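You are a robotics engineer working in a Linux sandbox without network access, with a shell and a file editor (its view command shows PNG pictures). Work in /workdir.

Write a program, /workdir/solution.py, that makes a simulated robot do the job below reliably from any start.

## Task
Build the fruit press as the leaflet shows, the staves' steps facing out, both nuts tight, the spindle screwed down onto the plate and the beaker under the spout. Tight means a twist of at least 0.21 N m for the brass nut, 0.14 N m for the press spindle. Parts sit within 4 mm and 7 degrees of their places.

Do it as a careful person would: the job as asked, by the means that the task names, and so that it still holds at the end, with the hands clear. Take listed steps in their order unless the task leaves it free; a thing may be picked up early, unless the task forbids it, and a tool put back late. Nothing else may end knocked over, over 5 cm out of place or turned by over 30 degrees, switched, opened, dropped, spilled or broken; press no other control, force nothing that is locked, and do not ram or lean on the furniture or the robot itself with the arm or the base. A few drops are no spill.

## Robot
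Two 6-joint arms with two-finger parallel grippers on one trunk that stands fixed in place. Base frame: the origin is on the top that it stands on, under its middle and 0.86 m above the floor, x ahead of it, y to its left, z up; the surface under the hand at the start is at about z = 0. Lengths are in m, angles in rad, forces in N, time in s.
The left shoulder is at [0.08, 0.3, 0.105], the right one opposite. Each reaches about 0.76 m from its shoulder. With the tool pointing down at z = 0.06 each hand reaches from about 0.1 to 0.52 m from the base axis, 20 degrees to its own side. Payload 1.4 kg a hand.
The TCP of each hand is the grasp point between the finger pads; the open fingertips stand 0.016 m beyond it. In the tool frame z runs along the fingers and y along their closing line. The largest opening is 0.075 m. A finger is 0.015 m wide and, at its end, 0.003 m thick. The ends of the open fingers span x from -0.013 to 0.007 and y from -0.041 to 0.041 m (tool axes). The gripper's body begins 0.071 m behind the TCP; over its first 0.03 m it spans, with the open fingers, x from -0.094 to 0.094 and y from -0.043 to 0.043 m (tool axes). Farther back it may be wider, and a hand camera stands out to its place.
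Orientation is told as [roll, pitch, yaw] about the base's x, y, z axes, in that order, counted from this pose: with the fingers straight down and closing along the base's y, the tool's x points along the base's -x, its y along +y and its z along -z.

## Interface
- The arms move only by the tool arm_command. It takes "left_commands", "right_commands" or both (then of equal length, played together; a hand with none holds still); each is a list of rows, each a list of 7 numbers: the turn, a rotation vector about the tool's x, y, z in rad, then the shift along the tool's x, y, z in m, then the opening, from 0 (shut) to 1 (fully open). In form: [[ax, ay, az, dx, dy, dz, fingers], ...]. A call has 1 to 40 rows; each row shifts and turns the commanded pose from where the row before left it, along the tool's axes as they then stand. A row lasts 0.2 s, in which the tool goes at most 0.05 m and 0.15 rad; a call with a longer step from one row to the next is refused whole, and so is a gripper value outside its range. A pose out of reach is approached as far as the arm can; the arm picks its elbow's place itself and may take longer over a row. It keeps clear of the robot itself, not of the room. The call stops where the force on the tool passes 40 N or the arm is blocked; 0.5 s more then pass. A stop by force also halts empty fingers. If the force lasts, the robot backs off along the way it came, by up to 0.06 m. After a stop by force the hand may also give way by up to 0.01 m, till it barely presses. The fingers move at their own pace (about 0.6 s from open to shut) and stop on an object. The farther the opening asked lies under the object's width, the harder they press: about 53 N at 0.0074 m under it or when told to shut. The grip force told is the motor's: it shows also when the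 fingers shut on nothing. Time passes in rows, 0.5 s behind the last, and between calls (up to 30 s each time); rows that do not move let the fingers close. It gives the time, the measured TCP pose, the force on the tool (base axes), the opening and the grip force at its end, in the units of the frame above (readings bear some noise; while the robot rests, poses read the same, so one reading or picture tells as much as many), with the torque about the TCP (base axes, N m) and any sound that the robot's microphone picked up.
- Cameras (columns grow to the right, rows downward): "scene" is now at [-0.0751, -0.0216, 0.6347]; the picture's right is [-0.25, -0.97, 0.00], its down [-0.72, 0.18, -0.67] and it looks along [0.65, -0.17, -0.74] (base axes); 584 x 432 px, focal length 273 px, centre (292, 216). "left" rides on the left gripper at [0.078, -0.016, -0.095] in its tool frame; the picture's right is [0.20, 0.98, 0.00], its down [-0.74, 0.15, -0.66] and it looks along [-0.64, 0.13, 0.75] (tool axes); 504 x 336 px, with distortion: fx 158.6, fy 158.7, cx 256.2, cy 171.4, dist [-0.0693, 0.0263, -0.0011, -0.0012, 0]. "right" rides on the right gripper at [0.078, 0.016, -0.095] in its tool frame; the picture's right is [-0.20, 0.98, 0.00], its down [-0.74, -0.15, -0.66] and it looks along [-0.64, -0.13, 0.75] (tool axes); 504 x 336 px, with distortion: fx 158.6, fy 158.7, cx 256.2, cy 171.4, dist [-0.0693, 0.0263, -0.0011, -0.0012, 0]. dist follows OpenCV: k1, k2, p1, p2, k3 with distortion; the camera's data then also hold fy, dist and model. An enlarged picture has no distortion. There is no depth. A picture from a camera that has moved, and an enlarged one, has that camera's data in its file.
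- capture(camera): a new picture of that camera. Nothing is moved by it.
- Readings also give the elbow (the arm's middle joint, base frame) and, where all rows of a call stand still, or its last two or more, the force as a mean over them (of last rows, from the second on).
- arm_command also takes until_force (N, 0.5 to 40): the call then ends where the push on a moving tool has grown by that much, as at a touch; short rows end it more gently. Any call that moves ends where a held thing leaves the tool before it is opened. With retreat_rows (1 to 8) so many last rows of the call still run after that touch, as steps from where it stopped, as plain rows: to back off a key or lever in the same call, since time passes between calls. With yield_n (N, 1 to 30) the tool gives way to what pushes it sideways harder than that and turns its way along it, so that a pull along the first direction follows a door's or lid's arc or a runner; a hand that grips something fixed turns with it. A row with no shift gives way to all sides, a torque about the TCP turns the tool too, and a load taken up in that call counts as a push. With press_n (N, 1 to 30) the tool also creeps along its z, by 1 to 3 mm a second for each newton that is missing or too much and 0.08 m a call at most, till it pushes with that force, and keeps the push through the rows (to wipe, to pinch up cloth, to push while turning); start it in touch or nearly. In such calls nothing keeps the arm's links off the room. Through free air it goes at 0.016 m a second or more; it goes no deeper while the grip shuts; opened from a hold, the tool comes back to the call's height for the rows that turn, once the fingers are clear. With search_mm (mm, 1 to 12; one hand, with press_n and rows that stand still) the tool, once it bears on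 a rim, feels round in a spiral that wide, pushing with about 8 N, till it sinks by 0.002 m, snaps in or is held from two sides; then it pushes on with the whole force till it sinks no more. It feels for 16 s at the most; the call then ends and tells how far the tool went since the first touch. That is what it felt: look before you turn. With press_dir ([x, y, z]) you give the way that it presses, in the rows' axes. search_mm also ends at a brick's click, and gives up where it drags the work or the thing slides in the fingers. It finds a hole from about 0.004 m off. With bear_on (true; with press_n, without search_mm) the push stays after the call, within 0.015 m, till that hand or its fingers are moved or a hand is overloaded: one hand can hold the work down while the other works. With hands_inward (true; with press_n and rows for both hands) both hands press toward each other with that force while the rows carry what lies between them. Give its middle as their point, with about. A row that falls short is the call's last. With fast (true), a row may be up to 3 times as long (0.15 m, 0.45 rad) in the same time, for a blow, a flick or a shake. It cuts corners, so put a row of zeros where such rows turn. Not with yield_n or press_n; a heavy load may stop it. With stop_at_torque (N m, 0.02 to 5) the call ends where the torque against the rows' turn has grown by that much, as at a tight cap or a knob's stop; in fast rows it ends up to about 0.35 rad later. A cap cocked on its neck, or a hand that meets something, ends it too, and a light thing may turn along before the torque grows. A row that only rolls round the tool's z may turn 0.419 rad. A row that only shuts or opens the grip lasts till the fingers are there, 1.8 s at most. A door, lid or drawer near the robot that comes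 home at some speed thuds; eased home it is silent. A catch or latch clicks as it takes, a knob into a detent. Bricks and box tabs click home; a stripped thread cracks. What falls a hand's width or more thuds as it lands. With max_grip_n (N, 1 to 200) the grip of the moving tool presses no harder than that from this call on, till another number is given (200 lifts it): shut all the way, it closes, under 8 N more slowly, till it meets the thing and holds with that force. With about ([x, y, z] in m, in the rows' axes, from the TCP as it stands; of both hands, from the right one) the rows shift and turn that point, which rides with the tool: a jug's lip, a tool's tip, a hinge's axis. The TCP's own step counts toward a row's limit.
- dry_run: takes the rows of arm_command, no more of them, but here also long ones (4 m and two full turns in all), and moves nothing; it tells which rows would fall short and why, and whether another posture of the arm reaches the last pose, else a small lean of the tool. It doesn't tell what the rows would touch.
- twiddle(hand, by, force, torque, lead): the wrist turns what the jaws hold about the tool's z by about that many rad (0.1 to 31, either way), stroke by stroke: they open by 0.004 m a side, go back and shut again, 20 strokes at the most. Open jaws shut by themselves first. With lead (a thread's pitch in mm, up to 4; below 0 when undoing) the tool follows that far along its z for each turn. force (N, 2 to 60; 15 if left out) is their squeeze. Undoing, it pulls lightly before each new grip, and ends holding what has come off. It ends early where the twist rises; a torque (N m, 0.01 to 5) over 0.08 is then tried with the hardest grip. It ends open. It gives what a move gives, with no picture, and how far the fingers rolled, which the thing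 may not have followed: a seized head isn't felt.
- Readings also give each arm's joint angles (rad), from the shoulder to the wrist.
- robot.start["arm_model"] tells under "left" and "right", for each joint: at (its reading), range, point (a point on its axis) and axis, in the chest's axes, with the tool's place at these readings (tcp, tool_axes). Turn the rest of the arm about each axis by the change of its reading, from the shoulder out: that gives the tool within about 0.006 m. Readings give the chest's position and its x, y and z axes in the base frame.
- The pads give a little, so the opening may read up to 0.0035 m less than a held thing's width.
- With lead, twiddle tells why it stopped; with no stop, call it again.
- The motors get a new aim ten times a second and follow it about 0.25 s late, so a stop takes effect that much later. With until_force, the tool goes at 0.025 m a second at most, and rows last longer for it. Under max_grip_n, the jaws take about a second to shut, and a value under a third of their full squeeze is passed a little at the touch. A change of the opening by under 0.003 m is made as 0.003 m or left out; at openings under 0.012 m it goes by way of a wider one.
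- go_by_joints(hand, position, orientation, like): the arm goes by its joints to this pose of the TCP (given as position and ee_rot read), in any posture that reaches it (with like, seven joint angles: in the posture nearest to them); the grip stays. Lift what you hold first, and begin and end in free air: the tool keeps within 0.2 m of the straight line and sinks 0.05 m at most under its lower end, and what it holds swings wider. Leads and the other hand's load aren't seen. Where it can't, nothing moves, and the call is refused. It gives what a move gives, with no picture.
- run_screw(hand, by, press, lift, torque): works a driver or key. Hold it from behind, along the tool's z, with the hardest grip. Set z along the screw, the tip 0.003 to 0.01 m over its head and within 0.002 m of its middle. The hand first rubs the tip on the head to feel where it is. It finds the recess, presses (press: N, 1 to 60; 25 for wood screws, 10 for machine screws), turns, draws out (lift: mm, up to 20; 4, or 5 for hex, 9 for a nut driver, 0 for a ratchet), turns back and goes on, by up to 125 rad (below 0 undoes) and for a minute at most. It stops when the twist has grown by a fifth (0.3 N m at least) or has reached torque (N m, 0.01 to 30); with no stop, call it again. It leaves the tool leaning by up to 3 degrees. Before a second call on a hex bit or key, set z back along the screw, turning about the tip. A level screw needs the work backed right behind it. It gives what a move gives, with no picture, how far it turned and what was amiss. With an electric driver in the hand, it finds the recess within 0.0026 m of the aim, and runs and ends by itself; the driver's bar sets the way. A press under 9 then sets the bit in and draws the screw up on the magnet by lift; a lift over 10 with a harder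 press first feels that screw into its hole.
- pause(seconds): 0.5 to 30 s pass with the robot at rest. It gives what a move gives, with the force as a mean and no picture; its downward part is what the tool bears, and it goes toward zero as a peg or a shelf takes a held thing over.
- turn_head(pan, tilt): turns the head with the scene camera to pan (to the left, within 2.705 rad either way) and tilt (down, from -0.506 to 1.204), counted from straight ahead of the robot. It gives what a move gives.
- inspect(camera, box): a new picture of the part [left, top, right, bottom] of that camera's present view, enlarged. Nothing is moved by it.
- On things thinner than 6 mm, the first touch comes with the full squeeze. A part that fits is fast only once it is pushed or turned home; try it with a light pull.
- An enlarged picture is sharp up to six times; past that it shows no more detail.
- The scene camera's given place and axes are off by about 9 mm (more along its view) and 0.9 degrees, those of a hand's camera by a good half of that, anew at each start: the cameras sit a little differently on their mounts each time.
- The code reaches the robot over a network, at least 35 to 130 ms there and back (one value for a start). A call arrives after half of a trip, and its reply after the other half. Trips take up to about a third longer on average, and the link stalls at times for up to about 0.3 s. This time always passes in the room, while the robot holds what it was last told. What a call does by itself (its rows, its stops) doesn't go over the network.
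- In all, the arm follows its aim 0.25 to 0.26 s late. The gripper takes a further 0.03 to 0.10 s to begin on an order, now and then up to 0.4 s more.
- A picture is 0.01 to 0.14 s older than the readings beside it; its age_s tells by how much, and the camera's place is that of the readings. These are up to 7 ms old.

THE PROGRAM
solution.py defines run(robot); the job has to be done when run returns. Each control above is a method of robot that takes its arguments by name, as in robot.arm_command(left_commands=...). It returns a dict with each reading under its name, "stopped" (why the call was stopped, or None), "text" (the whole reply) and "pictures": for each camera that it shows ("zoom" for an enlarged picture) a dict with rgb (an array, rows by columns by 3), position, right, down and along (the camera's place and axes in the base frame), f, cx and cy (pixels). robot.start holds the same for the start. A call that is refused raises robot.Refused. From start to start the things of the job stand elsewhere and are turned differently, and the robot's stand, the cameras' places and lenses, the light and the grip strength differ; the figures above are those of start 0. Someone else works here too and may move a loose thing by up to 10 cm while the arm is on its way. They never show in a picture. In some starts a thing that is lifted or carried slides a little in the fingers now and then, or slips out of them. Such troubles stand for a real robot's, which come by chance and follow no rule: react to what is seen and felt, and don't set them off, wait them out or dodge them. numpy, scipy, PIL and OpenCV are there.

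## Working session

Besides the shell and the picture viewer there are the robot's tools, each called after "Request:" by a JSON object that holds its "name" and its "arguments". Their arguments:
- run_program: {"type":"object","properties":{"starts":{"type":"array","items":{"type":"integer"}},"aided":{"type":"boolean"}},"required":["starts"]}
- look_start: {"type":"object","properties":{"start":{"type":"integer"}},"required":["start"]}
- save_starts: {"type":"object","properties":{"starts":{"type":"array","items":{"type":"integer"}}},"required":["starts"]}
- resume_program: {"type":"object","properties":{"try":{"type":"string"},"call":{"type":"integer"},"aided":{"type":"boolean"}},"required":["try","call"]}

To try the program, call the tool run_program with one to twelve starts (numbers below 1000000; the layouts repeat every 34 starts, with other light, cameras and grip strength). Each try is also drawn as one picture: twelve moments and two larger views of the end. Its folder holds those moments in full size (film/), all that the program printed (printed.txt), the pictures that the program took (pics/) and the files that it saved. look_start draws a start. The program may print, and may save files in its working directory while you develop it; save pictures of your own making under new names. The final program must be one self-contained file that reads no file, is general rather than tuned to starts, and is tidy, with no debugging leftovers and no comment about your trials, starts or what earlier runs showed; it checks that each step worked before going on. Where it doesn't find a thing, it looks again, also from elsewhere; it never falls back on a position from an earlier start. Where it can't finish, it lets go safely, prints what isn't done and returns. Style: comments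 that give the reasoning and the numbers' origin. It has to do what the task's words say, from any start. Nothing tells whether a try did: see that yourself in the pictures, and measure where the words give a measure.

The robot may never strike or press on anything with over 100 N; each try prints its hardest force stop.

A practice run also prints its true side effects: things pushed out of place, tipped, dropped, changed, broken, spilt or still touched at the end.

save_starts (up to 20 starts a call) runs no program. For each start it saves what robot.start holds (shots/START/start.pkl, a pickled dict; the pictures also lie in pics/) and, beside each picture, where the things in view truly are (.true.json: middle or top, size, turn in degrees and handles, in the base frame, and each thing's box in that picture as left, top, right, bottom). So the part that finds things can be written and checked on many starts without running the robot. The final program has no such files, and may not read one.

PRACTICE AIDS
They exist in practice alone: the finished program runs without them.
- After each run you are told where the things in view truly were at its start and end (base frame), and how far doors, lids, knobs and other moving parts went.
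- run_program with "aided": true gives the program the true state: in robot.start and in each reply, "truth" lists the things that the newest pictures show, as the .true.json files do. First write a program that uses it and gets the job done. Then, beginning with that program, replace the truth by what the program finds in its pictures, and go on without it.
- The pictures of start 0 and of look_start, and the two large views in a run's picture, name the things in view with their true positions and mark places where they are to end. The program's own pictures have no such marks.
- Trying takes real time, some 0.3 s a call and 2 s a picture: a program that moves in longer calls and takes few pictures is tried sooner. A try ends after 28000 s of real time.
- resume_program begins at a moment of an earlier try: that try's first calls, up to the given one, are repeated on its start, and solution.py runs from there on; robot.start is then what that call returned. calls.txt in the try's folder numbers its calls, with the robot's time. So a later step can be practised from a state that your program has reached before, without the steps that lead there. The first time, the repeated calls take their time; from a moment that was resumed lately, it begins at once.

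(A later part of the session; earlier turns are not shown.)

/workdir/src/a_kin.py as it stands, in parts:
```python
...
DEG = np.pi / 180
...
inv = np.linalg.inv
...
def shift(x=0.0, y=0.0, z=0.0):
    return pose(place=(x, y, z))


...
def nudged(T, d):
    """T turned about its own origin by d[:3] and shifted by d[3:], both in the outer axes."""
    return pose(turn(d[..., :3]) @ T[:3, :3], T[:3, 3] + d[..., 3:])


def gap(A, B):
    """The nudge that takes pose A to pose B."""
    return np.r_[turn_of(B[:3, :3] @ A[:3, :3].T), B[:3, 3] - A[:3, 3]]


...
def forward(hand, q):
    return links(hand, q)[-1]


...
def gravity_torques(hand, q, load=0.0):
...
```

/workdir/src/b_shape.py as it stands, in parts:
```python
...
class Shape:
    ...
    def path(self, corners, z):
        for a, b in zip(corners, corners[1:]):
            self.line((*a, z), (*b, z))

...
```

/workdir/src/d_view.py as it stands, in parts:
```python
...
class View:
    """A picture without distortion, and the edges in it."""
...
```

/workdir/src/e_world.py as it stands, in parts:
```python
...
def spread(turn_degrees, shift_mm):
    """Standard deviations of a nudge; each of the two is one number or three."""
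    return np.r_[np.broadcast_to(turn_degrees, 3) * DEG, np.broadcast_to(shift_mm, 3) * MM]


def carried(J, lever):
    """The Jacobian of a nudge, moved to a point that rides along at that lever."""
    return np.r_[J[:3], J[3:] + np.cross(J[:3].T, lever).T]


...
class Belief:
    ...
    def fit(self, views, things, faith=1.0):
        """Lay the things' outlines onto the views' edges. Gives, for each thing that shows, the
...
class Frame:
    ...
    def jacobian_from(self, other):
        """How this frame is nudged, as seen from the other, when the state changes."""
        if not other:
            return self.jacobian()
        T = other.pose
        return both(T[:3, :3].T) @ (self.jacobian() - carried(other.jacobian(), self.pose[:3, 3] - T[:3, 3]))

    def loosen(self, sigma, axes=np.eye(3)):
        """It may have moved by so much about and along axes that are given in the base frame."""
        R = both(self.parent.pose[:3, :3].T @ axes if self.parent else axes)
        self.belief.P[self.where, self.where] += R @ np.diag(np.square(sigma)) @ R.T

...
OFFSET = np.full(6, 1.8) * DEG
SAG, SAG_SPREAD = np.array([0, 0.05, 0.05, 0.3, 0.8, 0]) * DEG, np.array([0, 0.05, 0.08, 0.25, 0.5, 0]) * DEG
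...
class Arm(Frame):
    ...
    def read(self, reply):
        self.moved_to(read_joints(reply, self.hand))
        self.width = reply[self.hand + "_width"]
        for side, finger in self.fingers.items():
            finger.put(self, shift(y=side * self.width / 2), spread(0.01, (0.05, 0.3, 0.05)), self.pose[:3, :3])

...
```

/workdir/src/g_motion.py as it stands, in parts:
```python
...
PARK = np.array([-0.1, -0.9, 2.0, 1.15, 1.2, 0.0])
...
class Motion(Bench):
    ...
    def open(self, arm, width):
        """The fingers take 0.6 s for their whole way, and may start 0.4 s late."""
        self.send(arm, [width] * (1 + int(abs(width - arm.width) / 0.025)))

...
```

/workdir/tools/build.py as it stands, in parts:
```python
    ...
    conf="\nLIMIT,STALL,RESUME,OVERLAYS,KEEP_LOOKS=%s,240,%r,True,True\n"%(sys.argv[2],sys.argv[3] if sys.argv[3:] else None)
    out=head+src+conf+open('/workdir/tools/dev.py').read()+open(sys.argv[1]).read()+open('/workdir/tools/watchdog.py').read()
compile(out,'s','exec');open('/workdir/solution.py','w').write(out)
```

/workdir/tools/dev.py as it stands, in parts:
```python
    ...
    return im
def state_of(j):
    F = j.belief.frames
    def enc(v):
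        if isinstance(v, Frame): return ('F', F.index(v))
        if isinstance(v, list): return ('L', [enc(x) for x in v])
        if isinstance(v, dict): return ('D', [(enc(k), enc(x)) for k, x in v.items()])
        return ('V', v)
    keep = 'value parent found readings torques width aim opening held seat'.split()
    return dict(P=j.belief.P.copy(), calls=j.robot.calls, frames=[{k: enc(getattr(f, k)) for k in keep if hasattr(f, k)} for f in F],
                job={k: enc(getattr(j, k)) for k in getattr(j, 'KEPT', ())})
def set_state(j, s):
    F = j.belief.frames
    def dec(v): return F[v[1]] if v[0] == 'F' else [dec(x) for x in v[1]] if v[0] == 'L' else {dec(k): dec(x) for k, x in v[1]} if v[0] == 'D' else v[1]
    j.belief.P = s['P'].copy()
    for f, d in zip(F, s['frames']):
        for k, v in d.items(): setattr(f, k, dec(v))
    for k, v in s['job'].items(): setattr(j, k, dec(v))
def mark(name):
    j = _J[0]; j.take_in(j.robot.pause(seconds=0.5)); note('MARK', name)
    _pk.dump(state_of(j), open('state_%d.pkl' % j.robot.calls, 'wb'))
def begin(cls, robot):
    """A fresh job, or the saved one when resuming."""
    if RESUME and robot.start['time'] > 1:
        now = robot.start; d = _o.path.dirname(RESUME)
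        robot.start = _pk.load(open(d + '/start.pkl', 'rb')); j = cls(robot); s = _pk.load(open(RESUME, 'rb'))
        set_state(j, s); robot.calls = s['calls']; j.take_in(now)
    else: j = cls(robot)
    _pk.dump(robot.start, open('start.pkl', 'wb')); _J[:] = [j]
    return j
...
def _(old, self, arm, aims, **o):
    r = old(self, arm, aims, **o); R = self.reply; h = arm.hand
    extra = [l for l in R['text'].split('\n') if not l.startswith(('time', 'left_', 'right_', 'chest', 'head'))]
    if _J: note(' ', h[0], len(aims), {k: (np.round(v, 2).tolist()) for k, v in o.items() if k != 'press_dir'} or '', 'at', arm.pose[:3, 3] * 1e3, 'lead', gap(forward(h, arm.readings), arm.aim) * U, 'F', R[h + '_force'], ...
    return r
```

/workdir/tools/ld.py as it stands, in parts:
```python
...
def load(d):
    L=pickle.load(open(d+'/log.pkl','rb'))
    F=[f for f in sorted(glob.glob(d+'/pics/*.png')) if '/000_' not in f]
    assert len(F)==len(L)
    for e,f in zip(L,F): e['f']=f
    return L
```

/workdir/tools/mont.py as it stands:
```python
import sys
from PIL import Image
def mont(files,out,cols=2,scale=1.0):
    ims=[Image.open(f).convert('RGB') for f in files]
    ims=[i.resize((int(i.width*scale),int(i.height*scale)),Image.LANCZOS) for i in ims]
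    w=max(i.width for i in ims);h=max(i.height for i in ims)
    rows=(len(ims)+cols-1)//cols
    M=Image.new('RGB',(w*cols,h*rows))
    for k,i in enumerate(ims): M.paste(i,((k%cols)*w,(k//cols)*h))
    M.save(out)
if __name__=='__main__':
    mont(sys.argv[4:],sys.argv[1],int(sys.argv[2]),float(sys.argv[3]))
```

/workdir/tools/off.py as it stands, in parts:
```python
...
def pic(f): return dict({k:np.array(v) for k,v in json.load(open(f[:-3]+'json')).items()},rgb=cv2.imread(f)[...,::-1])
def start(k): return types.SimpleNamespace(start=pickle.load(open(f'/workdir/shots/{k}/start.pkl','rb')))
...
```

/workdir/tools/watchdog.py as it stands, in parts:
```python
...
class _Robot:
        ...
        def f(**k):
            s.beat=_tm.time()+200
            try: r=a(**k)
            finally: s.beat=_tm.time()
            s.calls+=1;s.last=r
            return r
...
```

Request:
{"name": "run_program", "arguments": {"starts": [3,4,5]}}

```text
start 3: the program ran to its end; ended at 191 s after 153 calls; force stops 0; side effects: none; picture: runs/010_start3/film.png
truly, at the start (base frame, m): press stand middle [0.339, -0.06, 0.11], turned -95.0 degrees; oak stave middle [0.416, 0.311, 0.052], turned -95.0 degrees; oak stave middle [0.412, 0.259, 0.052], turned -95.0 degrees; oak stave middle [0.407, 0.207, 0.052], turned -95.0 degrees; oak stave middle [0.403, 0.156, 0.052], turned -95.0 degrees; oak stave middle [0.399, 0.104, 0.052], turned -95.0 degrees; oak stave middle [0.483, 0.306, 0.052], turned -95.0 degrees; oak stave middle [0.478, 0.254, 0.052], turned -95.0 degrees; oak stave middle [0.474, 0.202, 0.052], turned -95.0 degrees; oak stave middle [0.47, 0.15, 0.052], turned -95.0 degrees; oak stave middle [0.465, 0.098, 0.052], turned -95.0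 degrees; steel hoop middle [0.298, 0.257, 0.027], turned -95.0 degrees; mash sieve middle [0.339, -0.252, 0.053], turned -95.0 degrees; press plate middle [0.168, -0.241, 0.027], turned 154.0 degrees; press beam middle [0.429, -0.34, 0.034], turned -95.0 degrees; juice beaker middle [0.177, 0.114, 0.022], turned -19.0 degrees
truly, at the end (base frame, m): press stand middle [0.363, -0.008, 0.11], turned -90.0 degrees; oak stave middle [0.409, 0.341, 0.052], turned -91.0 degrees; oak stave middle [0.408, 0.289, 0.052], turned -90.0 degrees; oak stave middle [0.407, 0.237, 0.052], turned -91.0 degrees; oak stave middle [0.35, 0.089, 0.026], turned -31.0 degrees; oak stave middle [0.246, -0.213, 0.02], turned 35.0 degrees; oak stave middle [0.476, 0.34, 0.052], turned -91.0 degrees; oak stave middle [0.475, 0.288, 0.052], turned -91.0 degrees; oak stave middle [0.474, 0.236, 0.052], turned -91.0 degrees; oak stave middle [0.473, 0.184, 0.052], turned -91.0 degrees; oak stave middle [0.472, 0.132, 0.052], turned -91.0 degrees; steel hoop middle [0.295, 0.279, 0.027], turned -91.0 degrees; mash sieve middle [0.339, -0.252, 0.053], turned -95.0 degrees; press plate middle [0.168, -0.241, 0.027], turned 154.0 degrees; press beam middle [0.429, -0.34, 0.034], turned -95.0 degrees; juice beaker middle [0.177, 0.114, 0.022], turned -19.0 degrees
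[330.2 -57.1  -0. ]
0 [-3.5 -4.8  1.2  6.8 -4.5 15.4]
2 [ -4.3   0.1  -2.6   6.7 -12.2  10.1]
6 [  0.1   0.1  -0.2  -0.8  -0.9 -22.9]

start 4: the program ran to its end; ended at 197 s after 152 calls; force stops 0; side effects: none; picture: runs/010_start4/film.png
truly, at the start (base frame, m): press stand middle [0.337, 0.016, 0.11], turned -80.0 degrees; oak stave middle [0.308, 0.4, 0.052], turned -79.0 degrees; oak stave middle [0.318, 0.349, 0.052], turned -79.0 degrees; oak stave middle [0.328, 0.298, 0.052], turned -79.0 degrees; oak stave middle [0.338, 0.247, 0.052], turned -79.0 degrees; oak stave middle [0.348, 0.196, 0.052], turned -79.0 degrees; oak stave middle [0.373, 0.413, 0.052], turned -79.0 degrees; oak stave middle [0.383, 0.362, 0.052], turned -79.0 degrees; oak stave middle [0.394, 0.311, 0.052], turned -79.0 degrees; oak stave middle [0.404, 0.26, 0.052], turned -79.0 degrees; oak stave middle [0.414, 0.209, 0.052], turned -79.0 degrees; steel hoop middle [0.209, 0.315, 0.027], turned -79.0 degrees; mash sieve middle [0.407, -0.176, 0.053], turned 107.0 degrees; press plate middle [0.308, -0.22, 0.029], turned 3.0 degrees; press beam middle [0.501, -0.223, 0.034], turned -79.0 degrees; juice beaker middle [0.192, 0.177, 0.034], turned -81.0 degrees
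truly, at the end (base frame, m): press stand middle [0.337, 0.017, 0.11], turned -79.0 degrees; oak stave middle [0.388, 0.083, 0.103], turned -165.0 degrees; oak stave middle [0.318, 0.349, 0.052], turned -79.0 degrees; oak stave middle [0.328, 0.298, 0.052], turned -79.0 degrees; oak stave middle [0.226, 0.098, 0.026], turned 89.0 degrees; oak stave middle [0.372, -0.026, 0.115], turned -7.0 degrees; oak stave middle [0.373, 0.413, 0.052], turned -79.0 degrees; oak stave middle [0.384, 0.362, 0.052], turned -79.0 degrees; oak stave middle [0.394, 0.311, 0.052], turned -79.0 degrees; oak stave middle [0.404, 0.26, 0.052], turned -79.0 degrees; oak stave middle [0.414, 0.209, 0.052], turned -79.0 degrees; steel hoop middle [0.209, 0.315, 0.027], turned -79.0 degrees; mash sieve middle [0.407, -0.176, 0.053], turned 107.0 degrees; press plate middle [0.308, -0.22, 0.029], turned 3.0 degrees; press beam middle [0.501, -0.223, 0.034], turned -79.0 degrees; juice beaker middle [0.192, 0.177, 0.034], turned -81.0 degrees
[336.9  12.3   0. ]
6 [-5.7 -4.8 -1.1  8.2 -9.4 10.9]
0 [-1.9 -3.4 -2.7  4.6 -1.2 10.7]
2 [ 0.2  0.7 -1.5 -2.1  0.1 -1.5]

start 5: the program ran to its end; ended at 129 s after 124 calls; force stops 0; side effects: none; picture: runs/010_start5/film.png
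truly, at the start (base frame, m): press stand middle [0.373, -0.115, 0.11], turned -82.0 degrees; oak stave middle [0.367, 0.264, 0.052], turned -82.0 degrees; oak stave middle [0.374, 0.212, 0.052], turned -82.0 degrees; oak stave middle [0.381, 0.161, 0.052], turned -82.0 degrees; oak stave middle [0.389, 0.109, 0.052], turned -82.0 degrees; oak stave middle [0.396, 0.058, 0.052], turned -82.0 degrees; oak stave middle [0.434, 0.273, 0.052], turned -82.0 degrees; oak stave middle [0.441, 0.221, 0.052], turned -82.0 degrees; oak stave middle [0.448, 0.17, 0.052], turned -82.0 degrees; oak stave middle [0.455, 0.118, 0.052], turned -82.0 degrees; oak stave middle [0.462, 0.067, 0.052], turned -82.0 degrees; steel hoop middle [0.264, 0.185, 0.027], turned -82.0 degrees; mash sieve middle [0.375, -0.302, 0.053], turned -4.0 degrees; press plate middle [0.244, -0.309, 0.027], turned 12.0 degrees; press beam middle [0.522, -0.369, 0.034], turned -82.0 degrees; juice beaker middle [0.172, 0.031, 0.022], turned -82.0 degrees
truly, at the end (base frame, m): press stand middle [0.373, -0.115, 0.11], turned -82.0 degrees; oak stave middle [0.349, 0.339, 0.012], turned -140.0 degrees; oak stave middle [0.368, 0.259, 0.024], turned -139.0 degrees; oak stave middle [0.381, 0.161, 0.052], turned -82.0 degrees; oak stave middle [0.365, -0.116, 0.115], turned -82.0 degrees; oak stave middle [0.379, -0.145, 0.115], turned -46.0 degrees; oak stave middle [0.434, 0.273, 0.052], turned -82.0 degrees; oak stave middle [0.441, 0.221, 0.052], turned -82.0 degrees; oak stave middle [0.448, 0.17, 0.052], turned -82.0 degrees; oak stave middle [0.455, 0.118, 0.052], turned -82.0 degrees; oak stave middle [0.462, 0.067, 0.052], turned -82.0 degrees; steel hoop middle [0.264, 0.185, 0.027],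 turned -82.0 degrees; mash sieve middle [0.369, -0.391, 0.053], turned -4.0 degrees; press plate middle [0.244, -0.309, 0.027], turned 12.0 degrees; press beam middle [0.522, -0.369, 0.034], turned -82.0 degrees; juice beaker middle [0.172, 0.031, 0.022], turned -82.0 degrees
[ 370.8 -116.     0. ]
0 [-0.3 -0.6 -0.4  0.7 -0.5 -2.2]
1 [-7.6 -5.  -0.3  4.  -8.8 -3.6]
CRASH .9, .9, 1])); note('miss', j.miss(arm, goal(0), s.value) * U)
    ~~~~~~~^^^^^^^^^^^^^^^^^^^^^^^^^^^^^^^^^^^^^^^^^^^^^^^^^^^^^^^^^^^^^^^
  File "solution.py", line 1351, in slide
    return self.send(arm, between(arm.aim, self.aimed(arm, tool, point, gain), stride), **options)
                                           ~~~~~~~~~~^^^^^^^^^^^^^^^^^^^^^^^^
  File "solution.py", line 1345, in aimed
    raise Trouble("the %s arm is too short" % arm.hand)
<run_path>.Trouble: the left arm is too short
```

```bash
cd /workdir; cut -c1-250 runs/010_start4/log.txt | sed 's/  */ /g' | sed -n '6,105p'
```

```text
17 18/22/4 l 24 at [320.3 26. 263.3] lead [ 1. -0. -0.3 0.9 -2.5 -4. ] F [0.0, -1.0, 1.3] M [0.0, 0.02, 0.01] w 75.0 0.0 left joints allow a turn about the tool's z of: [0.524, -1.396]
18 18/23/4 look l stand 0.79/703 | [ -1.7 0.5 -0. -16. -3.7 4.5]
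18 18/23/4 look | 
19 22/25/5 l 11 at [256.8 93.1 227.8] lead [-0.2 -0.9 -0.3 -0.4 0.7 0.2] F [1.1, -1.4, 1.0] M [0.01, 0.04, -0.03] w 75.0 0.1 left joints allow a turn about the tool's z of: [0.524, -3.665]
20 22/26/5 look l stand 0.58/683 | [-0.2 -0.6 0.6 -5.5 3.7 8.8]
20 22/26/5 look | 
21 28/30/5 l 29 at [283.2 58.6 185.7] lead [-0.7 0. 0.2 2.4 -2.6 3.2] F [1.2, -0.3, 0.6] M [0.0, 0.0, -0.02] w 75.0 0.1 left joints allow a turn about the tool's z of: [4.014, -0.175]
22 28/31/5 look l stand 0.77/960 | [ -0.9 0.1 -0.7 -16.1 -1.5 -12.2]
23 28/31/5 look l | 0.55 0.53 0.34 0.58 0.68 0.67 0.80 0.77
24 33/34/5 l 17 at [354.7 170.1 224.6] lead [-0.6 0. 0.3 1.8 0.3 2. ] F [-2.1, -1.9, -0.8] M [-0.01, -0.02, -0.04] w 75.0 0.0 left joints allow a turn about the tool's z of: [4.189, 0.0]
25 33/35/5 look l stand 0.78/837 | [ 0.9 -0.3 -0. 0.4 5.5 -5.4]
26 33/35/5 look l | 0.58 0.38 0.47 0.22 0.63 0.53
27 38/39/5 l 21 at [310.6 128.3 240.1] lead [-0. -1.8 -0.5 2.4 -1.1 5.6] F [0.6, 0.2, 0.5] M [-0.01, 0.06, -0.03] w 75.0 0.1 left joints allow a turn about the tool's z of: [2.793, -1.571]
28 38/40/5 look l stand 0.79/927 | [ 0.1 0.4 -0.5 -4.3 -0.3 -2.3]
29 38/40/6 look l | 0.56 0.62 0.62 0.63 0.62 0.67 0.65 0.66 0.60
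30 41/42/6 l 8 at [267.7 38. 236.2] lead [ 0.3 -0.4 0.4 0.5 -1.6 0.9] F [-0.5, 1.9, -1.3] M [-0.02, 0.02, -0.01] w 75.0 0.1 left joints allow a turn about the tool's z of: [3.142, -1.047]
31 41/43/6 look l stand 0.75/1005 | [-0.3 0.2 -0.1 -2.5 -1.6 -0.6]
32 41/44/6 look l | 0.66 0.64 0.72 0.72 0.57 0.52 0.73 0.57 0.72 0.71
33 46/47/6 l 19 at [328.8 54.1 214.1] lead [-0.3 -0.4 -0.5 0.9 -0.2 0.1] F [0.7, -1.8, 2.3] M [0.03, 0.0, 0.03] w 75.0 0.1 left joints allow a turn about the tool's z of: [0.873, -3.316]
34 46/48/6 look l stand 0.75/852 | [ 0. 0. 0.3 0.3 1.1 -0.3]
34 46/48/6 look | 
34 46/48/6 [-0. 1. -1.6 2.2 1. 0.6 0. -0. 0.2 0. -0.5 0. 0.1 -0. -0. -0. -0.1 -0.2] [-0.1 0.1 -0.1 -1.2 0.2 6.8] [336.9 12.3 0. ]
35 47/49/6 MARK calibrated
35 47/49/6 PLAN 0 6 4 0.98 [ 1. 1. 1. -5.3 -5.3 0.9 1. 0.3 0.2 -0.1]
36 55/55/6 l 33 at [311.3 390.5 123.7] lead [ 0.4 0.8 0.7 -2.9 1.8 -1.7] F [0.4, -0.2, -0.1] M [-0.01, 0.02, -0.02] w 22.1 0.1 left joints allow a turn about the tool's z of: [3.84, -0.349]
38 55/56/6 look sl stave 0.54/227 | 0.54 0.67 0.48 0.74 0.77 [-0.1 -0.1 0.8 -0.2 -0.8 0.5]
39 56/57/6 l 2 at [305.9 391.1 105.9] lead [ 0.4 0.4 0.4 -0.1 1.7 -2.8] F [1.5, 0.2, 0.9] M [0.0, 0.02, -0.01] w 22.1 0.0 left joints allow a turn about the tool's z of: [3.84, -0.349]
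39 56/57/6 miss [ 0.1 -0.1 0.4 2.3 0.3 -13.8]
40 57/57/6 l 1 at [307.9 390.8 96.6] lead [ 0.5 0.4 0.5 -0. 2.2 -3.2] F [0.2, -0.2, 0.5] M [-0.03, 0.06, -0.02] w 22.1 0.1 left joints allow a turn about the tool's z of: [3.84, -0.349]
40 57/57/6 miss [ 0.2 -0. 0.2 0.3 0.6 -4.5]
41 58/58/6 l 1 at [308.6 391.4 92.7] lead [ 0.5 0.4 0.5 -0.4 2.1 -3.8] F [-0.4, -0.4, 1.6] M [-0.06, 0.03, 0.01] w 22.1 0.2 left joints allow a turn about the tool's z of: [3.84, -0.349]
41 58/58/6 miss [ 0.1 -0. 0.2 -0.4 -0. -0.6]
42 58/59/6 look l stave 0.56/95 | 0.40 0.14 [ 0. -0.1 0. 0.2 0.1 0.8]
42 58/59/6 miss [ 0.3 0.1 0.2 -0.4 -0.2 0.4]
43 59/61/6 l 1 at [307.1 391.3 92.4] lead [ 0.5 0.1 0.4 1.1 2. -4.1] F [0.0, -1.1, 2.0] M [-0.02, 0.03, -0.01] w 7.8 59.4 left joints allow a turn about the tool's z of: [3.84, -0.349]
44 60/62/6 l 2 at [307.4 391.4 114.3] lead [ 0.6 -0.4 0.4 0.9 1.9 4.4] F [-1.3, -0.6, -1.2] M [0.02, -0.03, 0.0] w 7.8 60.2 left joints allow a turn about the tool's z of: [3.84, -0.349]
46 60/64/6 look sl stave 0.58/182 | 0.56 0.69 0.43 0.77 0.76 [-0.2 -0. 0.1 0.1 0.8 0.6]
46 60/64/6 grip [ 0.2 0.4 -0.2 -1.4 -0.6 -0.5]
47 67/74/7 l 32 at [408. 64.4 197.2] lead [ 0.3 0.5 -0.6 0.6 -4.3 -4.8] F [0.6, -0.6, 0.4] M [0.0, 0.03, 0.02] w 7.8 60.0 left joints allow a turn about the tool's z of: [1.92, -2.269]
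49 67/75/7 look sl MISSING stave 0.31/184 stand 0.60/1455 | [-0. -0. -0. 0. 0. 0.] [-0. 0. -0. 0. -0. 0.]
49 67/75/7 miss [ 0.2 0.7 -0.5 -0.7 -4.6 -26.3]
50 68/76/7 l 1 at [407.6 59.5 184.3] lead [ 0.1 0.3 -0.4 1. -3.7 -4.2] F [-0.8, 0.4, -0.1] M [0.06, 0.01, -0.01] w 7.8 60.3 left joints allow a turn about the tool's z of: [1.92, -2.269]
50 68/76/7 miss [ -0. 0.1 -0. 0.6 0.3 -13.3]
51 69/78/7 l 1 at [408.6 58.7 181.2] lead [ 0.1 0.5 -0.3 0.6 -2.6 -5.4] F [0.8, -0.8, 1.2] M [0.03, 0.06, 0.06] w 7.8 60.1 left joints allow a turn about the tool's z of: [1.92, -2.269]
51 69/78/7 miss [ -0. 0.2 0.1 -0.5 1.1 -10.2]
52 70/79/7 l 1 at [407.8 59.1 173.8] lead [-0.2 0.1 -0.4 1.1 -2. -2.2] F [1.3, -0.1, 0.1] M [0.07, 0.03, 0.01] w 7.8 60.1 left joints allow a turn about the tool's z of: [1.92, -2.269]
52 70/79/7 miss [-0.3 -0.3 -0. 1. 0.3 -2.8]
54 70/80/7 look sl MISSING stave 0.28/178 stand 0.62/1517 | [-0. -0. 0. 0. 0. 0.] [-0. -0. 0. 0. 0. 0.]
54 70/80/7 miss [-0.3 -0.1 0. 0.1 0.7 -2.6]
55 71/82/7 l 1 at [408.2 59.2 173.7] lead [-0.3 0.1 -0.4 0.7 -1.4 -0.7] F [0.6, -0.3, 0.4] M [0.02, 0.0, 0.01] w 7.8 59.6 left joints allow a turn about the tool's z of: [1.92, -2.269]
55 71/82/7 miss [-0.3 -0.2 -0.1 0.4 0.2 -2.7]
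56 72/83/7 l 1 at [408.5 59.6 173.5] lead [-0.4 0. -0.4 0.6 -1.5 -0.7] F [0.6, -0.5, 0.2] M [0.04, 0.0, 0.01] w 7.8 60.6 left joints allow a turn about the tool's z of: [1.92, -2.269]
56 72/83/7 miss [-0.3 -0.2 -0. 0.1 -0.2 -2.5]
57 73/84/7 l 1 at [408. 59.2 171.8] lead [-0.4 -0.2 -0.3 1.2 -1.2 -0.5] F [1.1, -1.1, 0.7] M [0.01, 0.01, 0.03] w 7.8 60.0 left joints allow a turn about the tool's z of: [1.92, -2.269]
57 73/84/7 miss [-0.2 -0.4 0.1 1. 0.3 -0.8]
59 73/85/7 look sl MISSING stave 0.33/183 stand 0.62/1518 | [ 0. 0. -0. 0. 0. 0.] [ 0. -0. -0. 0. 0. 0.]
59 73/85/7 miss [-0.3 -0.4 0. 0.5 0.1 -0.9]
62 74/88/7 MARK above
63 76/90/7 l 4 {'until_force': 8} at [408.2 58.1 169.5] lead [-0.2 0. -0.3 1. -0. -4.2] F [2.1, -1.0, 4.6] M [0.07, 0.07, -0.02] w 7.8 59.7 left joints allow a turn about the tool's z of: [1.92, -2.269]
63 76/90/7 miss [ 0. -0.2 0.1 0.4 1.8 1.5]
65 76/92/7 look sl MISSING stave 0.30/172 stand 0.76/1527 | [-0. 0. 0. 0. -0. -0.] [ 0. 0. 0. 0. 0. -0.]
65 76/92/7 miss [-0.1 -0.1 0.1 -0.1 1.2 1.5]
66 78/95/7 l 6 {'until_force': 8} at [409. 58.5 168.1] lead [ 0.9 1.7 -0.3 0.3 -0.5 -19.1] F [-0.4, -0.1, 6.6] M [0.04, 0.09, 0.02] w 7.8 60.3 left joints allow a turn about the tool's z of: [1.92, -2.269]
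66 78/95/7 miss [ 1.1 1.5 0.1 -2.7 2.8 2.6]
68 78/96/8 look sl MISSING stave 0.30/170 stand 0.76/1503 | [ 0. 0. 0. 0. -0. 0.] [ 0. 0. 0. 0. -0. 0.]
68 78/96/8 miss [ 1. 1.5 0.1 -2.7 2.9 2.6]
69 96/129/8 l 5 {'press_n': 10, 'search_mm': 3} at [408.8 59.5 166.3] lead [ 4.3 5.8 0.6 -0. 0. 0. ] F [-2.1, 0.6, 7.7] M [0.01, 0.05, 0.06] w 7.8 59.4 left joints allow a turn about the tool's z of: [1.92, -2.269] the left tool went since 
69 96/129/8 miss [ 4.5 5.5 1. -8. 6.7 3.4]
71 96/130/8 look sl MISSING stave 0.39/144 stand 0.75/1512 | [ 0. 0. -0. 0. 0. 0.] [ 0. -0. -0. 0. 0. 0.]
71 96/130/8 miss [ 4.3 5.6 1. -8.2 6.6 3.4]
71 96/130/8 grip [ 0.2 0.4 -0.2 -1.4 -0.6 -0.5]
72 98/132/8 l 1 at [410.3 58.9 166.4] lead [ 4.5 6.1 0.7 -1.5 0.6 -0.2] F [-0.7, 0.7, 7.3] M [0.05, 0.03, 0.02] w 15.7 0.2 left joints allow a turn about the tool's z of: [1.92, -2.269]
73 99/134/8 l 2 at [396.8 69.3 162.8] lead [ 0.6 0.3 0.5 11.5 -9.5 34.5] F [-0.1, 0.8, -1.2] M [-0.04, -0.03, -0.02] w 15.7 0.1 left joints allow a turn about the tool's z of: [1.92, -2.269]
75 99/135/8 look sl MISSING stave 0.20/151 stand 0.76/1607 | [-0. 0. -0. -0. 0. -0.] [-0. 0. -0. 0. -0. -0.]
75 99/135/8 SEAT [-5.7 -4.8 -1.1 8.2 -9.4 10.9]
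76 100/137/8 MARK placed
76 100/137/8 PLAN 3 0 13 0.98 [ 1. 1. 1. -5.3 -5.3 0.1 0.3 0.2 -0.1]
77 104/140/8 l 14 at [332.7 260. 92.2] lead [ -0.5 1.4 -0.2 5. -11.6 30. ] F [0.2, -0.4, -0.1] M [0.01, -0.05, 0.03] w 21.8 0.1 left joints allow a turn about the tool's z of: [0.524, -3.665]
79 104/141/8 look sl stave 0.48/159 | 0.69 0.48 0.60 0.65 0.75 0.55 0.65 [ 0.1 0.1 1. -0.9 1. -0.7]
80 105/142/8 l 2 at [330.8 251.4 98.7] lead [ -0.4 0.4 0.1 10.3 -13.2 35.7] F [-1.8, 0.4, -0.8] M [-0.01, -0.04, -0.02] w 21.8 0.0 left joints allow a turn about the tool's z of: [0.698, -3.665]
80 105/142/8 miss [-0.1 -0.4 0.7 6.1 -3. -6.5]
81 106/143/8 l 1 at [335. 249. 97.9] lead [ -0.3 0.3 0.1 11.6 -13.4 34. ] F [-1.2, 0.4, -1.3] M [0.04, 0.03, -0.03] w 21.8 0.0 left joints allow a turn about the tool's z of: [0.698, -3.665]
81 106/143/8 miss [ 0.1 -0.3 0.3 1.9 -0.6 -5.7]
82 107/144/8 l 1 at [339.9 248.3 95.1] lead [ -0.3 0.7 0.2 8.4 -13.1 31. ] F [0.2, -0.4, 1.1] M [0.04, 0.02, -0.01] w 21.8 0.1 left joints allow a turn about the tool's z of: [0.698, -3.491]
82 107/144/8 miss [ 0.1 0.3 0.2 -3. 0.2 -2.9]
83 107/144/8 look l MISSING stave 0.33/74 | 0.28 0.14 0.51 0.56 [-0. 0. -0. -0. -0. -0.]
83 107/144/8 miss [ 0. 0.4 0.2 -3.4 0.1 -2.5]
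84 108/146/8 l 1 at [338.1 247.7 94.7] lead [ 0.1 0.3 0. 10.1 -12.5 31.4] F [-0.9, 0.7, 2.6] M [0.05, 0.07, -0.03] w 7.6 59.7 left joints allow a turn about the tool's z of: [0.698, -3.491]
85 109/148/8 l 2 at [338.5 247.5 117.9] lead [ 0.1 -0.2 0.1 9.7 -12.2 38.1] F [-0.6, -0.3, -1.6] M [0.0, -0.03, -0.03] w 7.6 60.4 left joints allow a turn about the tool's z of: [0.698, -3.491]
87 109/149/9 look sl stave 0.67/177 | 0.66 0.65 0.71 0.68 0.67 0.72 0.74 0.73 [ 0. 0.8 -0.5 -1. 1.2 -2.2]
87 109/149/9 grip [-0.6 -0.5 0.4 0.4 -2. 4.6]
88 116/159/9 l 28 at [315.5 25.6 173.1] lead [ 1.7 0.3 0.3 15.1 -10. 20.3] F [-0.8, -0.1, 6.6] M [0.06, 0.15, -0.04] w 7.6 60.3 left joints allow a turn about the tool's z of: [1.396, -2.793]
90 116/160/9 look sl stave 0.51/159 stand 0.72/1659 | 0.18 [ 0.7 -0.2 0.4 0.4 0.8 0.3] [ 0. 0.5 0.3 -3.2 0.8 -2.7]
90 116/160/9 miss [ 0.4 1. 0.4 11.6 -9.9 0.6]
91 117/163/9 l 2 at [327.3 17.6 174.5] lead [ 0.7 -0.5 0.3 15. -10.5 34.8] F [-2.3, 1.7, -2.2] M [-0.07, -0.02, 0.01] w 7.6 59.8 left joints allow a turn about the tool's z of: [1.396, -2.793]
91 117/163/9 miss [-0.7 -0.6 0.2 3.5 -2.7 0.9]
92 118/164/9 l 1 at [331.9 14.9 184.5] lead [ 0.3 -0.5 0.4 12.8 -9.7 34.5] F [-3.2, 1.1, -1.0] M [-0.05, 0.0, 0.0] w 7.6 59.9 left joints allow a turn about the tool's z of: [1.396, -2.793]
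92 118/164/9 miss [-0.7 -0.3 0.1 -1.5 0.1 -9.1]
93 119/165/9 l 1 at [331.7 15.5 179.7] lead [-0.2 -0.9 0.4 11.2 -9.7 36.3] F [1.2, -1.3, 0.1] M [0.01, 0.02, -0.02] w 7.6 59.9 left joints allow a turn about the tool's z of: [1.396, -2.793]
93 119/165/9 miss [-0.8 -0.5 0.1 -1.1 -0.8 -4.3]
```

```bash
cd /workdir; sed -i "s/if not l.startswith(('time', 'left_', 'right_', 'chest', 'head'))\]/if not l.startswith(('time', 'left_', 'right_', 'chest', 'head')) and 'joints allow' not in l]/" tools/dev.py; grep -h "press_n" runs/010_start*/log.txt | sed "s/left joints allow a turn about the tool's z of: \[[^]]*\]//; s/  */ /g" | cut -c1-600; python -c "
import sys;sys.path.insert(0,'tools')
from mont import mont
mont(['runs/010_start4/o_%04d.jpg'%i for i in (46,49,59)],'v/a.png',1,1.3)"
```

```text
70 93/124/8 l 5 {'press_n': 10, 'search_mm': 3} at [323.3 -53. 173.3] lead [ 4.4 1.8 0.8 0. -0. 0. ] F [-1.7, 1.7, 7.5] M [0.19, 0.14, 0.03] w 7.9 54.2 the left tool went since the first touch: [-0.0004, 0.0002, 0.0]
105 135/196/10 l 5 {'press_n': 10, 'search_mm': 3} at [ 351.2 -102.2 176.3] lead [ 5.3 5.2 0.1 -0. -0. 0. ] F [-1.5, 2.0, 9.2] M [0.13, 0.04, 0.03] w 7.9 54.3 the left tool went since the first touch: [0.0009, -0.0006, -0.0013]
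108 153/228/11 l 5 {'press_n': 10, 'search_mm': 3} at [ 353.7 -102.3 175.1] lead [ 6.2 5.8 -0.5 -0. 0. 0. ] F [0.4, 1.0, 7.9] M [0.12, -0.07, 0.05] w 7.9 53.8 the left tool went since the first touch: [0.0006, -0.0005, -0.0002]
146 187/275/14 l 10 {'press_n': 8} at [407.3 -34.3 138.8] lead [-0.9 -0.9 -0.1 0. 0. -0. ] F [1.9, -1.5, 0.3] M [0.04, 0.02, 0.05] w 0.0 41.9 
69 96/129/8 l 5 {'press_n': 10, 'search_mm': 3} at [408.8 59.5 166.3] lead [ 4.3 5.8 0.6 -0. 0. 0. ] F [-2.1, 0.6, 7.7] M [0.01, 0.05, 0.06] w 7.8 59.4 the left tool went since the first touch: [0.0, 0.0004, -0.0011]
104 142/208/10 l 5 {'press_n': 10, 'search_mm': 3} at [330.4 17.7 172. ] lead [ 4.8 2.8 1.9 -0. -0. -0. ] F [-3.3, 1.8, 6.6] M [0.1, 0.12, 0.03] w 7.6 60.4 the left tool went since the first touch: [-0.0005, 0.0002, -0.0003]
107 159/240/10 l 5 {'press_n': 10, 'search_mm': 3} at [329.1 17.7 173.4] lead [ 6.3 4.1 1.8 0. 0. -0. ] F [-2.1, 0.6, 7.6] M [0.09, 0.08, 0.04] w 7.6 60.1 the left tool went since the first touch: [-0.0006, 0.0001, 0.0]
145 192/289/12 l 10 {'press_n': 8} at [366.6 -22.7 158.9] lead [ 0.3 0.8 -0.1 0. -0. -0. ] F [0.7, -1.5, 5.1] M [0.1, 0.11, -0.01] w 7.6 59.6 
105 112/159/9 l 5 {'press_n': 10, 'search_mm': 3} at [ 372.4 -136.3 153.2] lead [ 6.1 4.8 0.1 0. -0. -0. ] F [0.0, 0.6, 9.6] M [0.32, 0.13, 0.08] w 7.7 49.9 the left tool went since the first touch: [-0.0003, 0.0002, -0.0011]
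```

View /workdir/v/a.png

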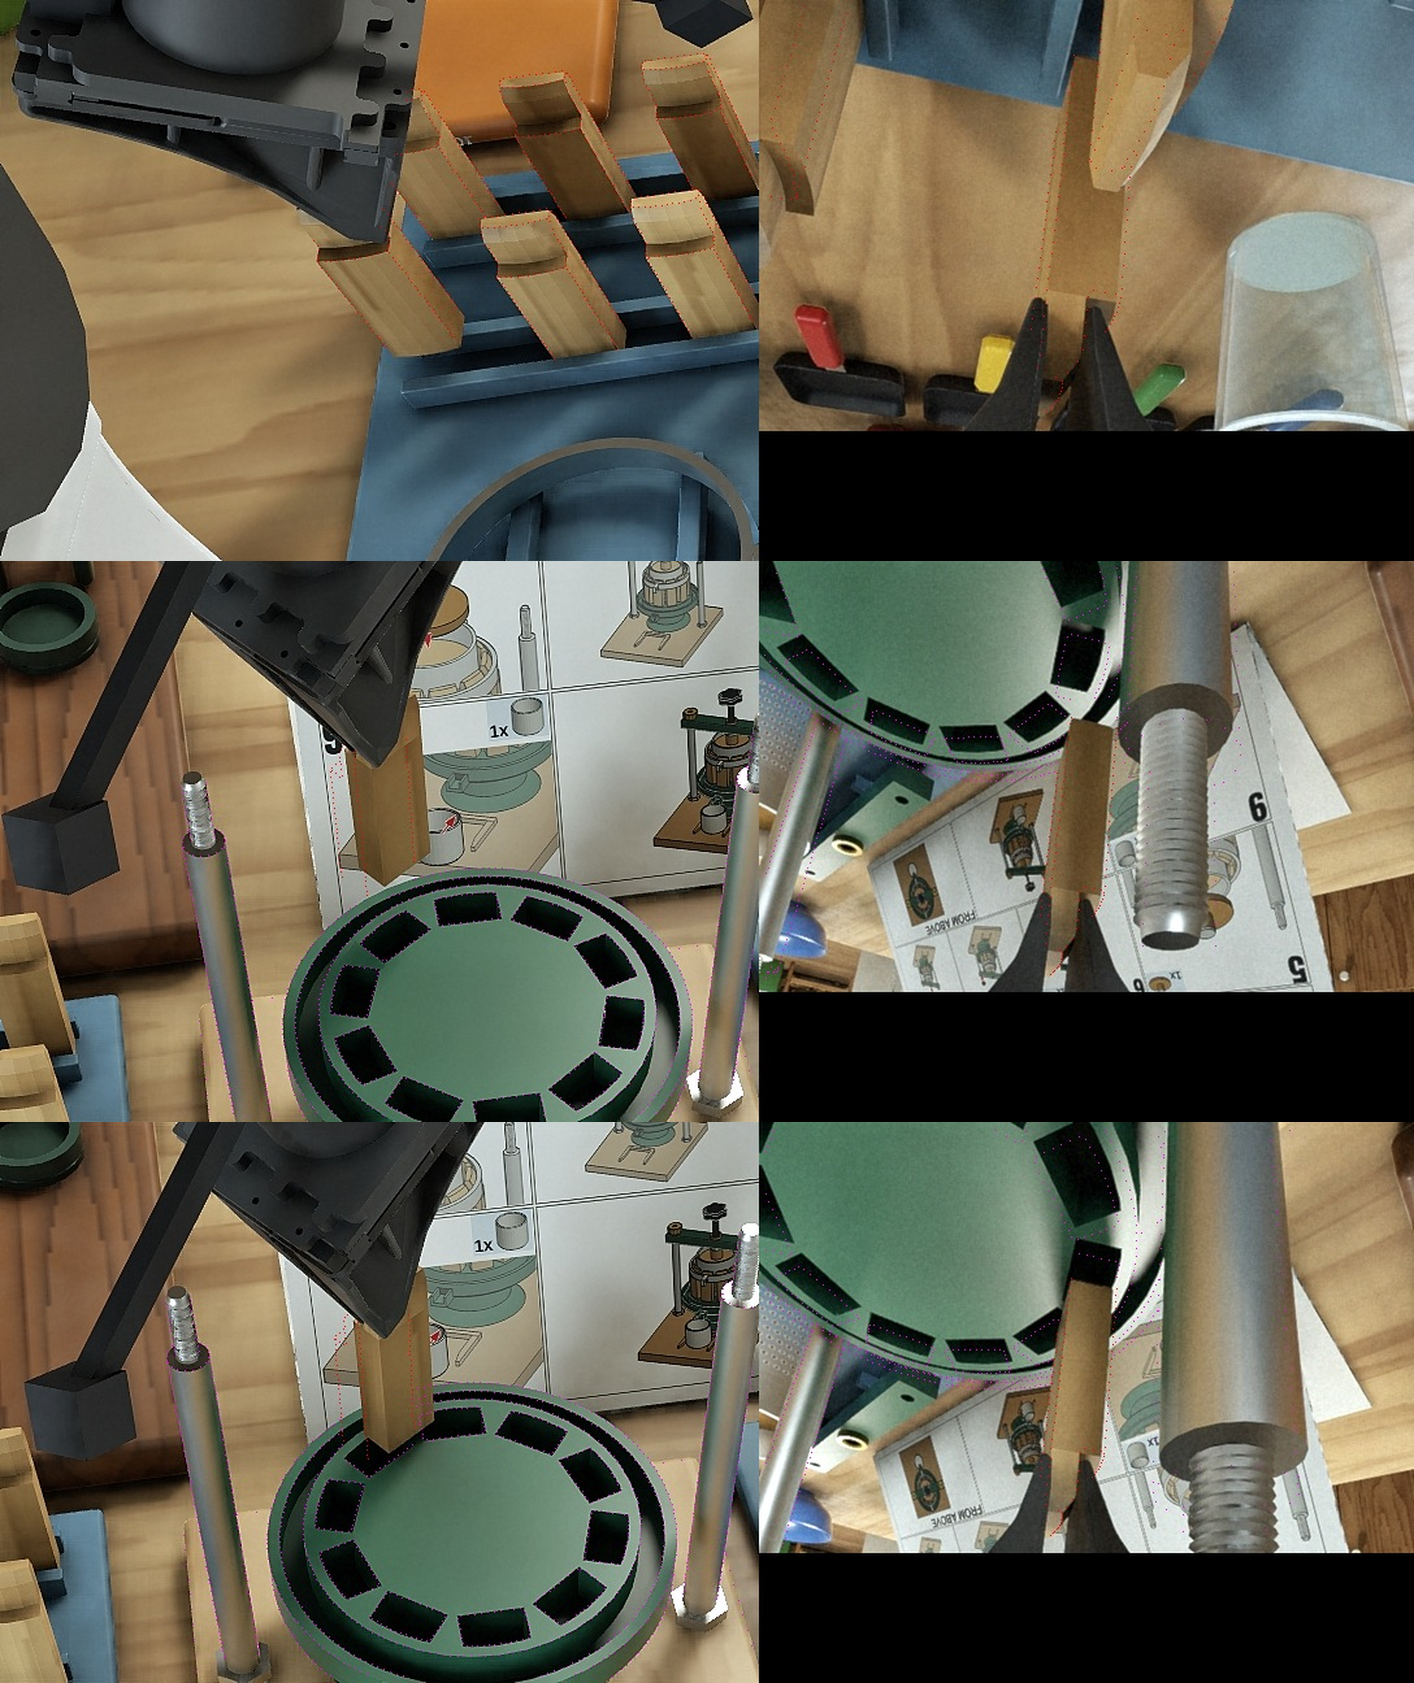

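```bash
cd /workdir/tools; cat >> off.py <<'E'
_d=open('/workdir/tools/dev.py').read();exec(_d[_d.index('def state_of'):_d.index('def mark')])
U=np.array([1/DEG]*3+[1e3]*3)
def job(d): return globals().get('Job',Eyes)(types.SimpleNamespace(start=pickle.load(open(d+'/start.pkl','rb'))))
def look(j,d,n):
    s=pickle.load(open(d+'/look_%04d.pkl'%n,'rb'));set_state(j,s);F=j.belief.frames
    return [View(pic(glob.glob(d+'/pics/%03d_*.png'%c)[0]),j.cameras[name]) for c,name in s['views']],[F[i] for i in s['wanted']],[F[i] for i in s['others']]
def looks(d): return [int(f[-8:-4]) for f in sorted(glob.glob(d+'/look_*.pkl'))]
E
cat > t5.py <<'E'
from off import *
from scipy.optimize import least_squares
def free(j,v,arm):
    B=j.belief;B.P[:]=0;arm.camera.loosen(spread(1.5,8))
    B.fit([v],[j.stand],1e-4);r=B.fit([v],[j.stand]).get(j.stand,(0,0));J=j.stand.jacobian_from(arm.camera);T=inv(arm.camera.pose)@j.stand.pose;J=carried(J,T[:3,2]*.09)
    return T@shift(z=.09),J@B.P@J.T,r
def batch(D,hand,mount,S0,use,show=False):
    q=np.array([d[0] for d in D]);tau=gravity_torques(hand,q);dr=np.array([d[4] for d in D])
    sig=np.r_[OFFSET,SAG_SPREAD*2+1e-9,spread(.7,4),spread((1e-6,1e-6,3),(20,20,1e-6)),np.full(6,.3*DEG if 'b' in use else 1e-9),.01 if 'f' in use else 1e-9,np.full(6,.02 if 'g' in use else 1e-9)]
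    def res(x,raw=False):
        p=x*sig;Q=q+p[:6]+(SAG+p[6:12])*tau+p[24:30]*dr+p[31:37]*(q-q.mean(0));P=inv(forward(hand,Q)@nudged(mount,p[12:18]))@nudged(S0,p[18:24])@shift(z=.09)
        P[:,2,3]*=1+p[30];E=np.array([gap(T,d[1]) for T,d in zip(P,D)])
        if raw: return E
        return np.r_[np.concatenate([np.linalg.solve(np.linalg.cholesky(d[2]+np.diag(spread(.1,.4)**2)),e) for e,d in zip(E,D)]),x]
    s=least_squares(res,np.zeros(len(sig)),loss='soft_l1',f_scale=2);p=s.x*sig;E=res(s.x,True)*U
    print(use,len(D),'cost %.0f'%s.cost,'rms',np.round(np.sqrt((E**2).mean(0)),2).tolist(),'off',p[:6]/DEG,'sag*10',(SAG+p[6:12])[1:5]/DEG*10,'cam',p[12:18]*U,'bl*10',p[24:30]/DEG*10,'f%%%.1f'%(p[30]*100),'g%',p[31:]*100,(nudged(S0,p[18:24])@shift(-.0425))[:2,3]*1e3)
    if show:
        for e,d in zip(E,D): print(d[3],e,np.sqrt(np.diag(d[2]))*U*10,d[0],d[4])
if __name__=='__main__':
  for k in (4,3,5):
    d=f'/workdir/runs/010_start{k}';j=job(d);a=j.arms['left'];D=[];last=PARK
    for n in looks(d):
        V,W,O=look(j,d,n)
        if n>60: break
        if j.stand in W and V[-1].camera is a.camera:
            T,C,r=free(j,V[-1],a)
            if r[0]>.35: D.append((a.readings,T,C,(n,round(r[0],2)),np.sign(a.readings-last)))
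        last=a.readings
    for use in('-','b','f'): batch(D,'left',a.mount,j.stand.pose,use,use=='-' and k==4)
E
OMP_NUM_THREADS=1 timeout 500 python t5.py | sed 's/np.float64//; s/  */ /g'
```

```text
Traceback (most recent call last):
  File "/workdir/tools/t5.py", line 23, in <module>
    V,W,O=look(j,d,n)
          ~~~~^^^^^^^
  File "/workdir/tools/off.py", line 31, in look
    return [View(pic(glob.glob(d+'/pics/%03d_*.png'%c)[0]),j.cameras[name]) for c,name in s['views']],[F[i] for i in s['wanted']],[F[i] for i in s['others']]
                     ~~~~~~~~~~~~~~~~~~~~~~~~~~~~~~~~~^^^
IndexError: list index out of range
```

```bash
cd /workdir; ls runs/010_start4/pics | grep png | sed -n '1,26p' | tr '\n' ' '; sed -n '14,20p' runs/010_start4/calls.txt; wc -l runs/010_start4/calls.txt; tail -1 runs/010_start4/log.txt; du -sh runs/010_start4; df -h /workdir | tail -1
```

```text
000_left.png 000_right.png 000_scene.png 005_scene.png 006_zoom.png 007_zoom.png 008_zoom.png 009_zoom.png 010_zoom.png 011_zoom.png 012_zoom.png 013_zoom.png 014_zoom.png 015_zoom.png 016_zoom.png 017_zoom.png 020_zoom.png 022_zoom.png 025_zoom.png 026_zoom.png 028_zoom.png 029_zoom.png 032_zoom.png 033_zoom.png 035_zoom.png 036_zoom.png 14 9.6 s inspect
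15 9.8 s inspect
16 9.9 s inspect
17 18.5 s arm_command
18 18.6 s inspect
19 21.7 s arm_command
20 21.8 s inspect
152 runs/010_start4/calls.txt
152 197/296/13 MARK placed
53M	runs/010_start4
/dev/vda        252G  2.0G   80G   3% /
```

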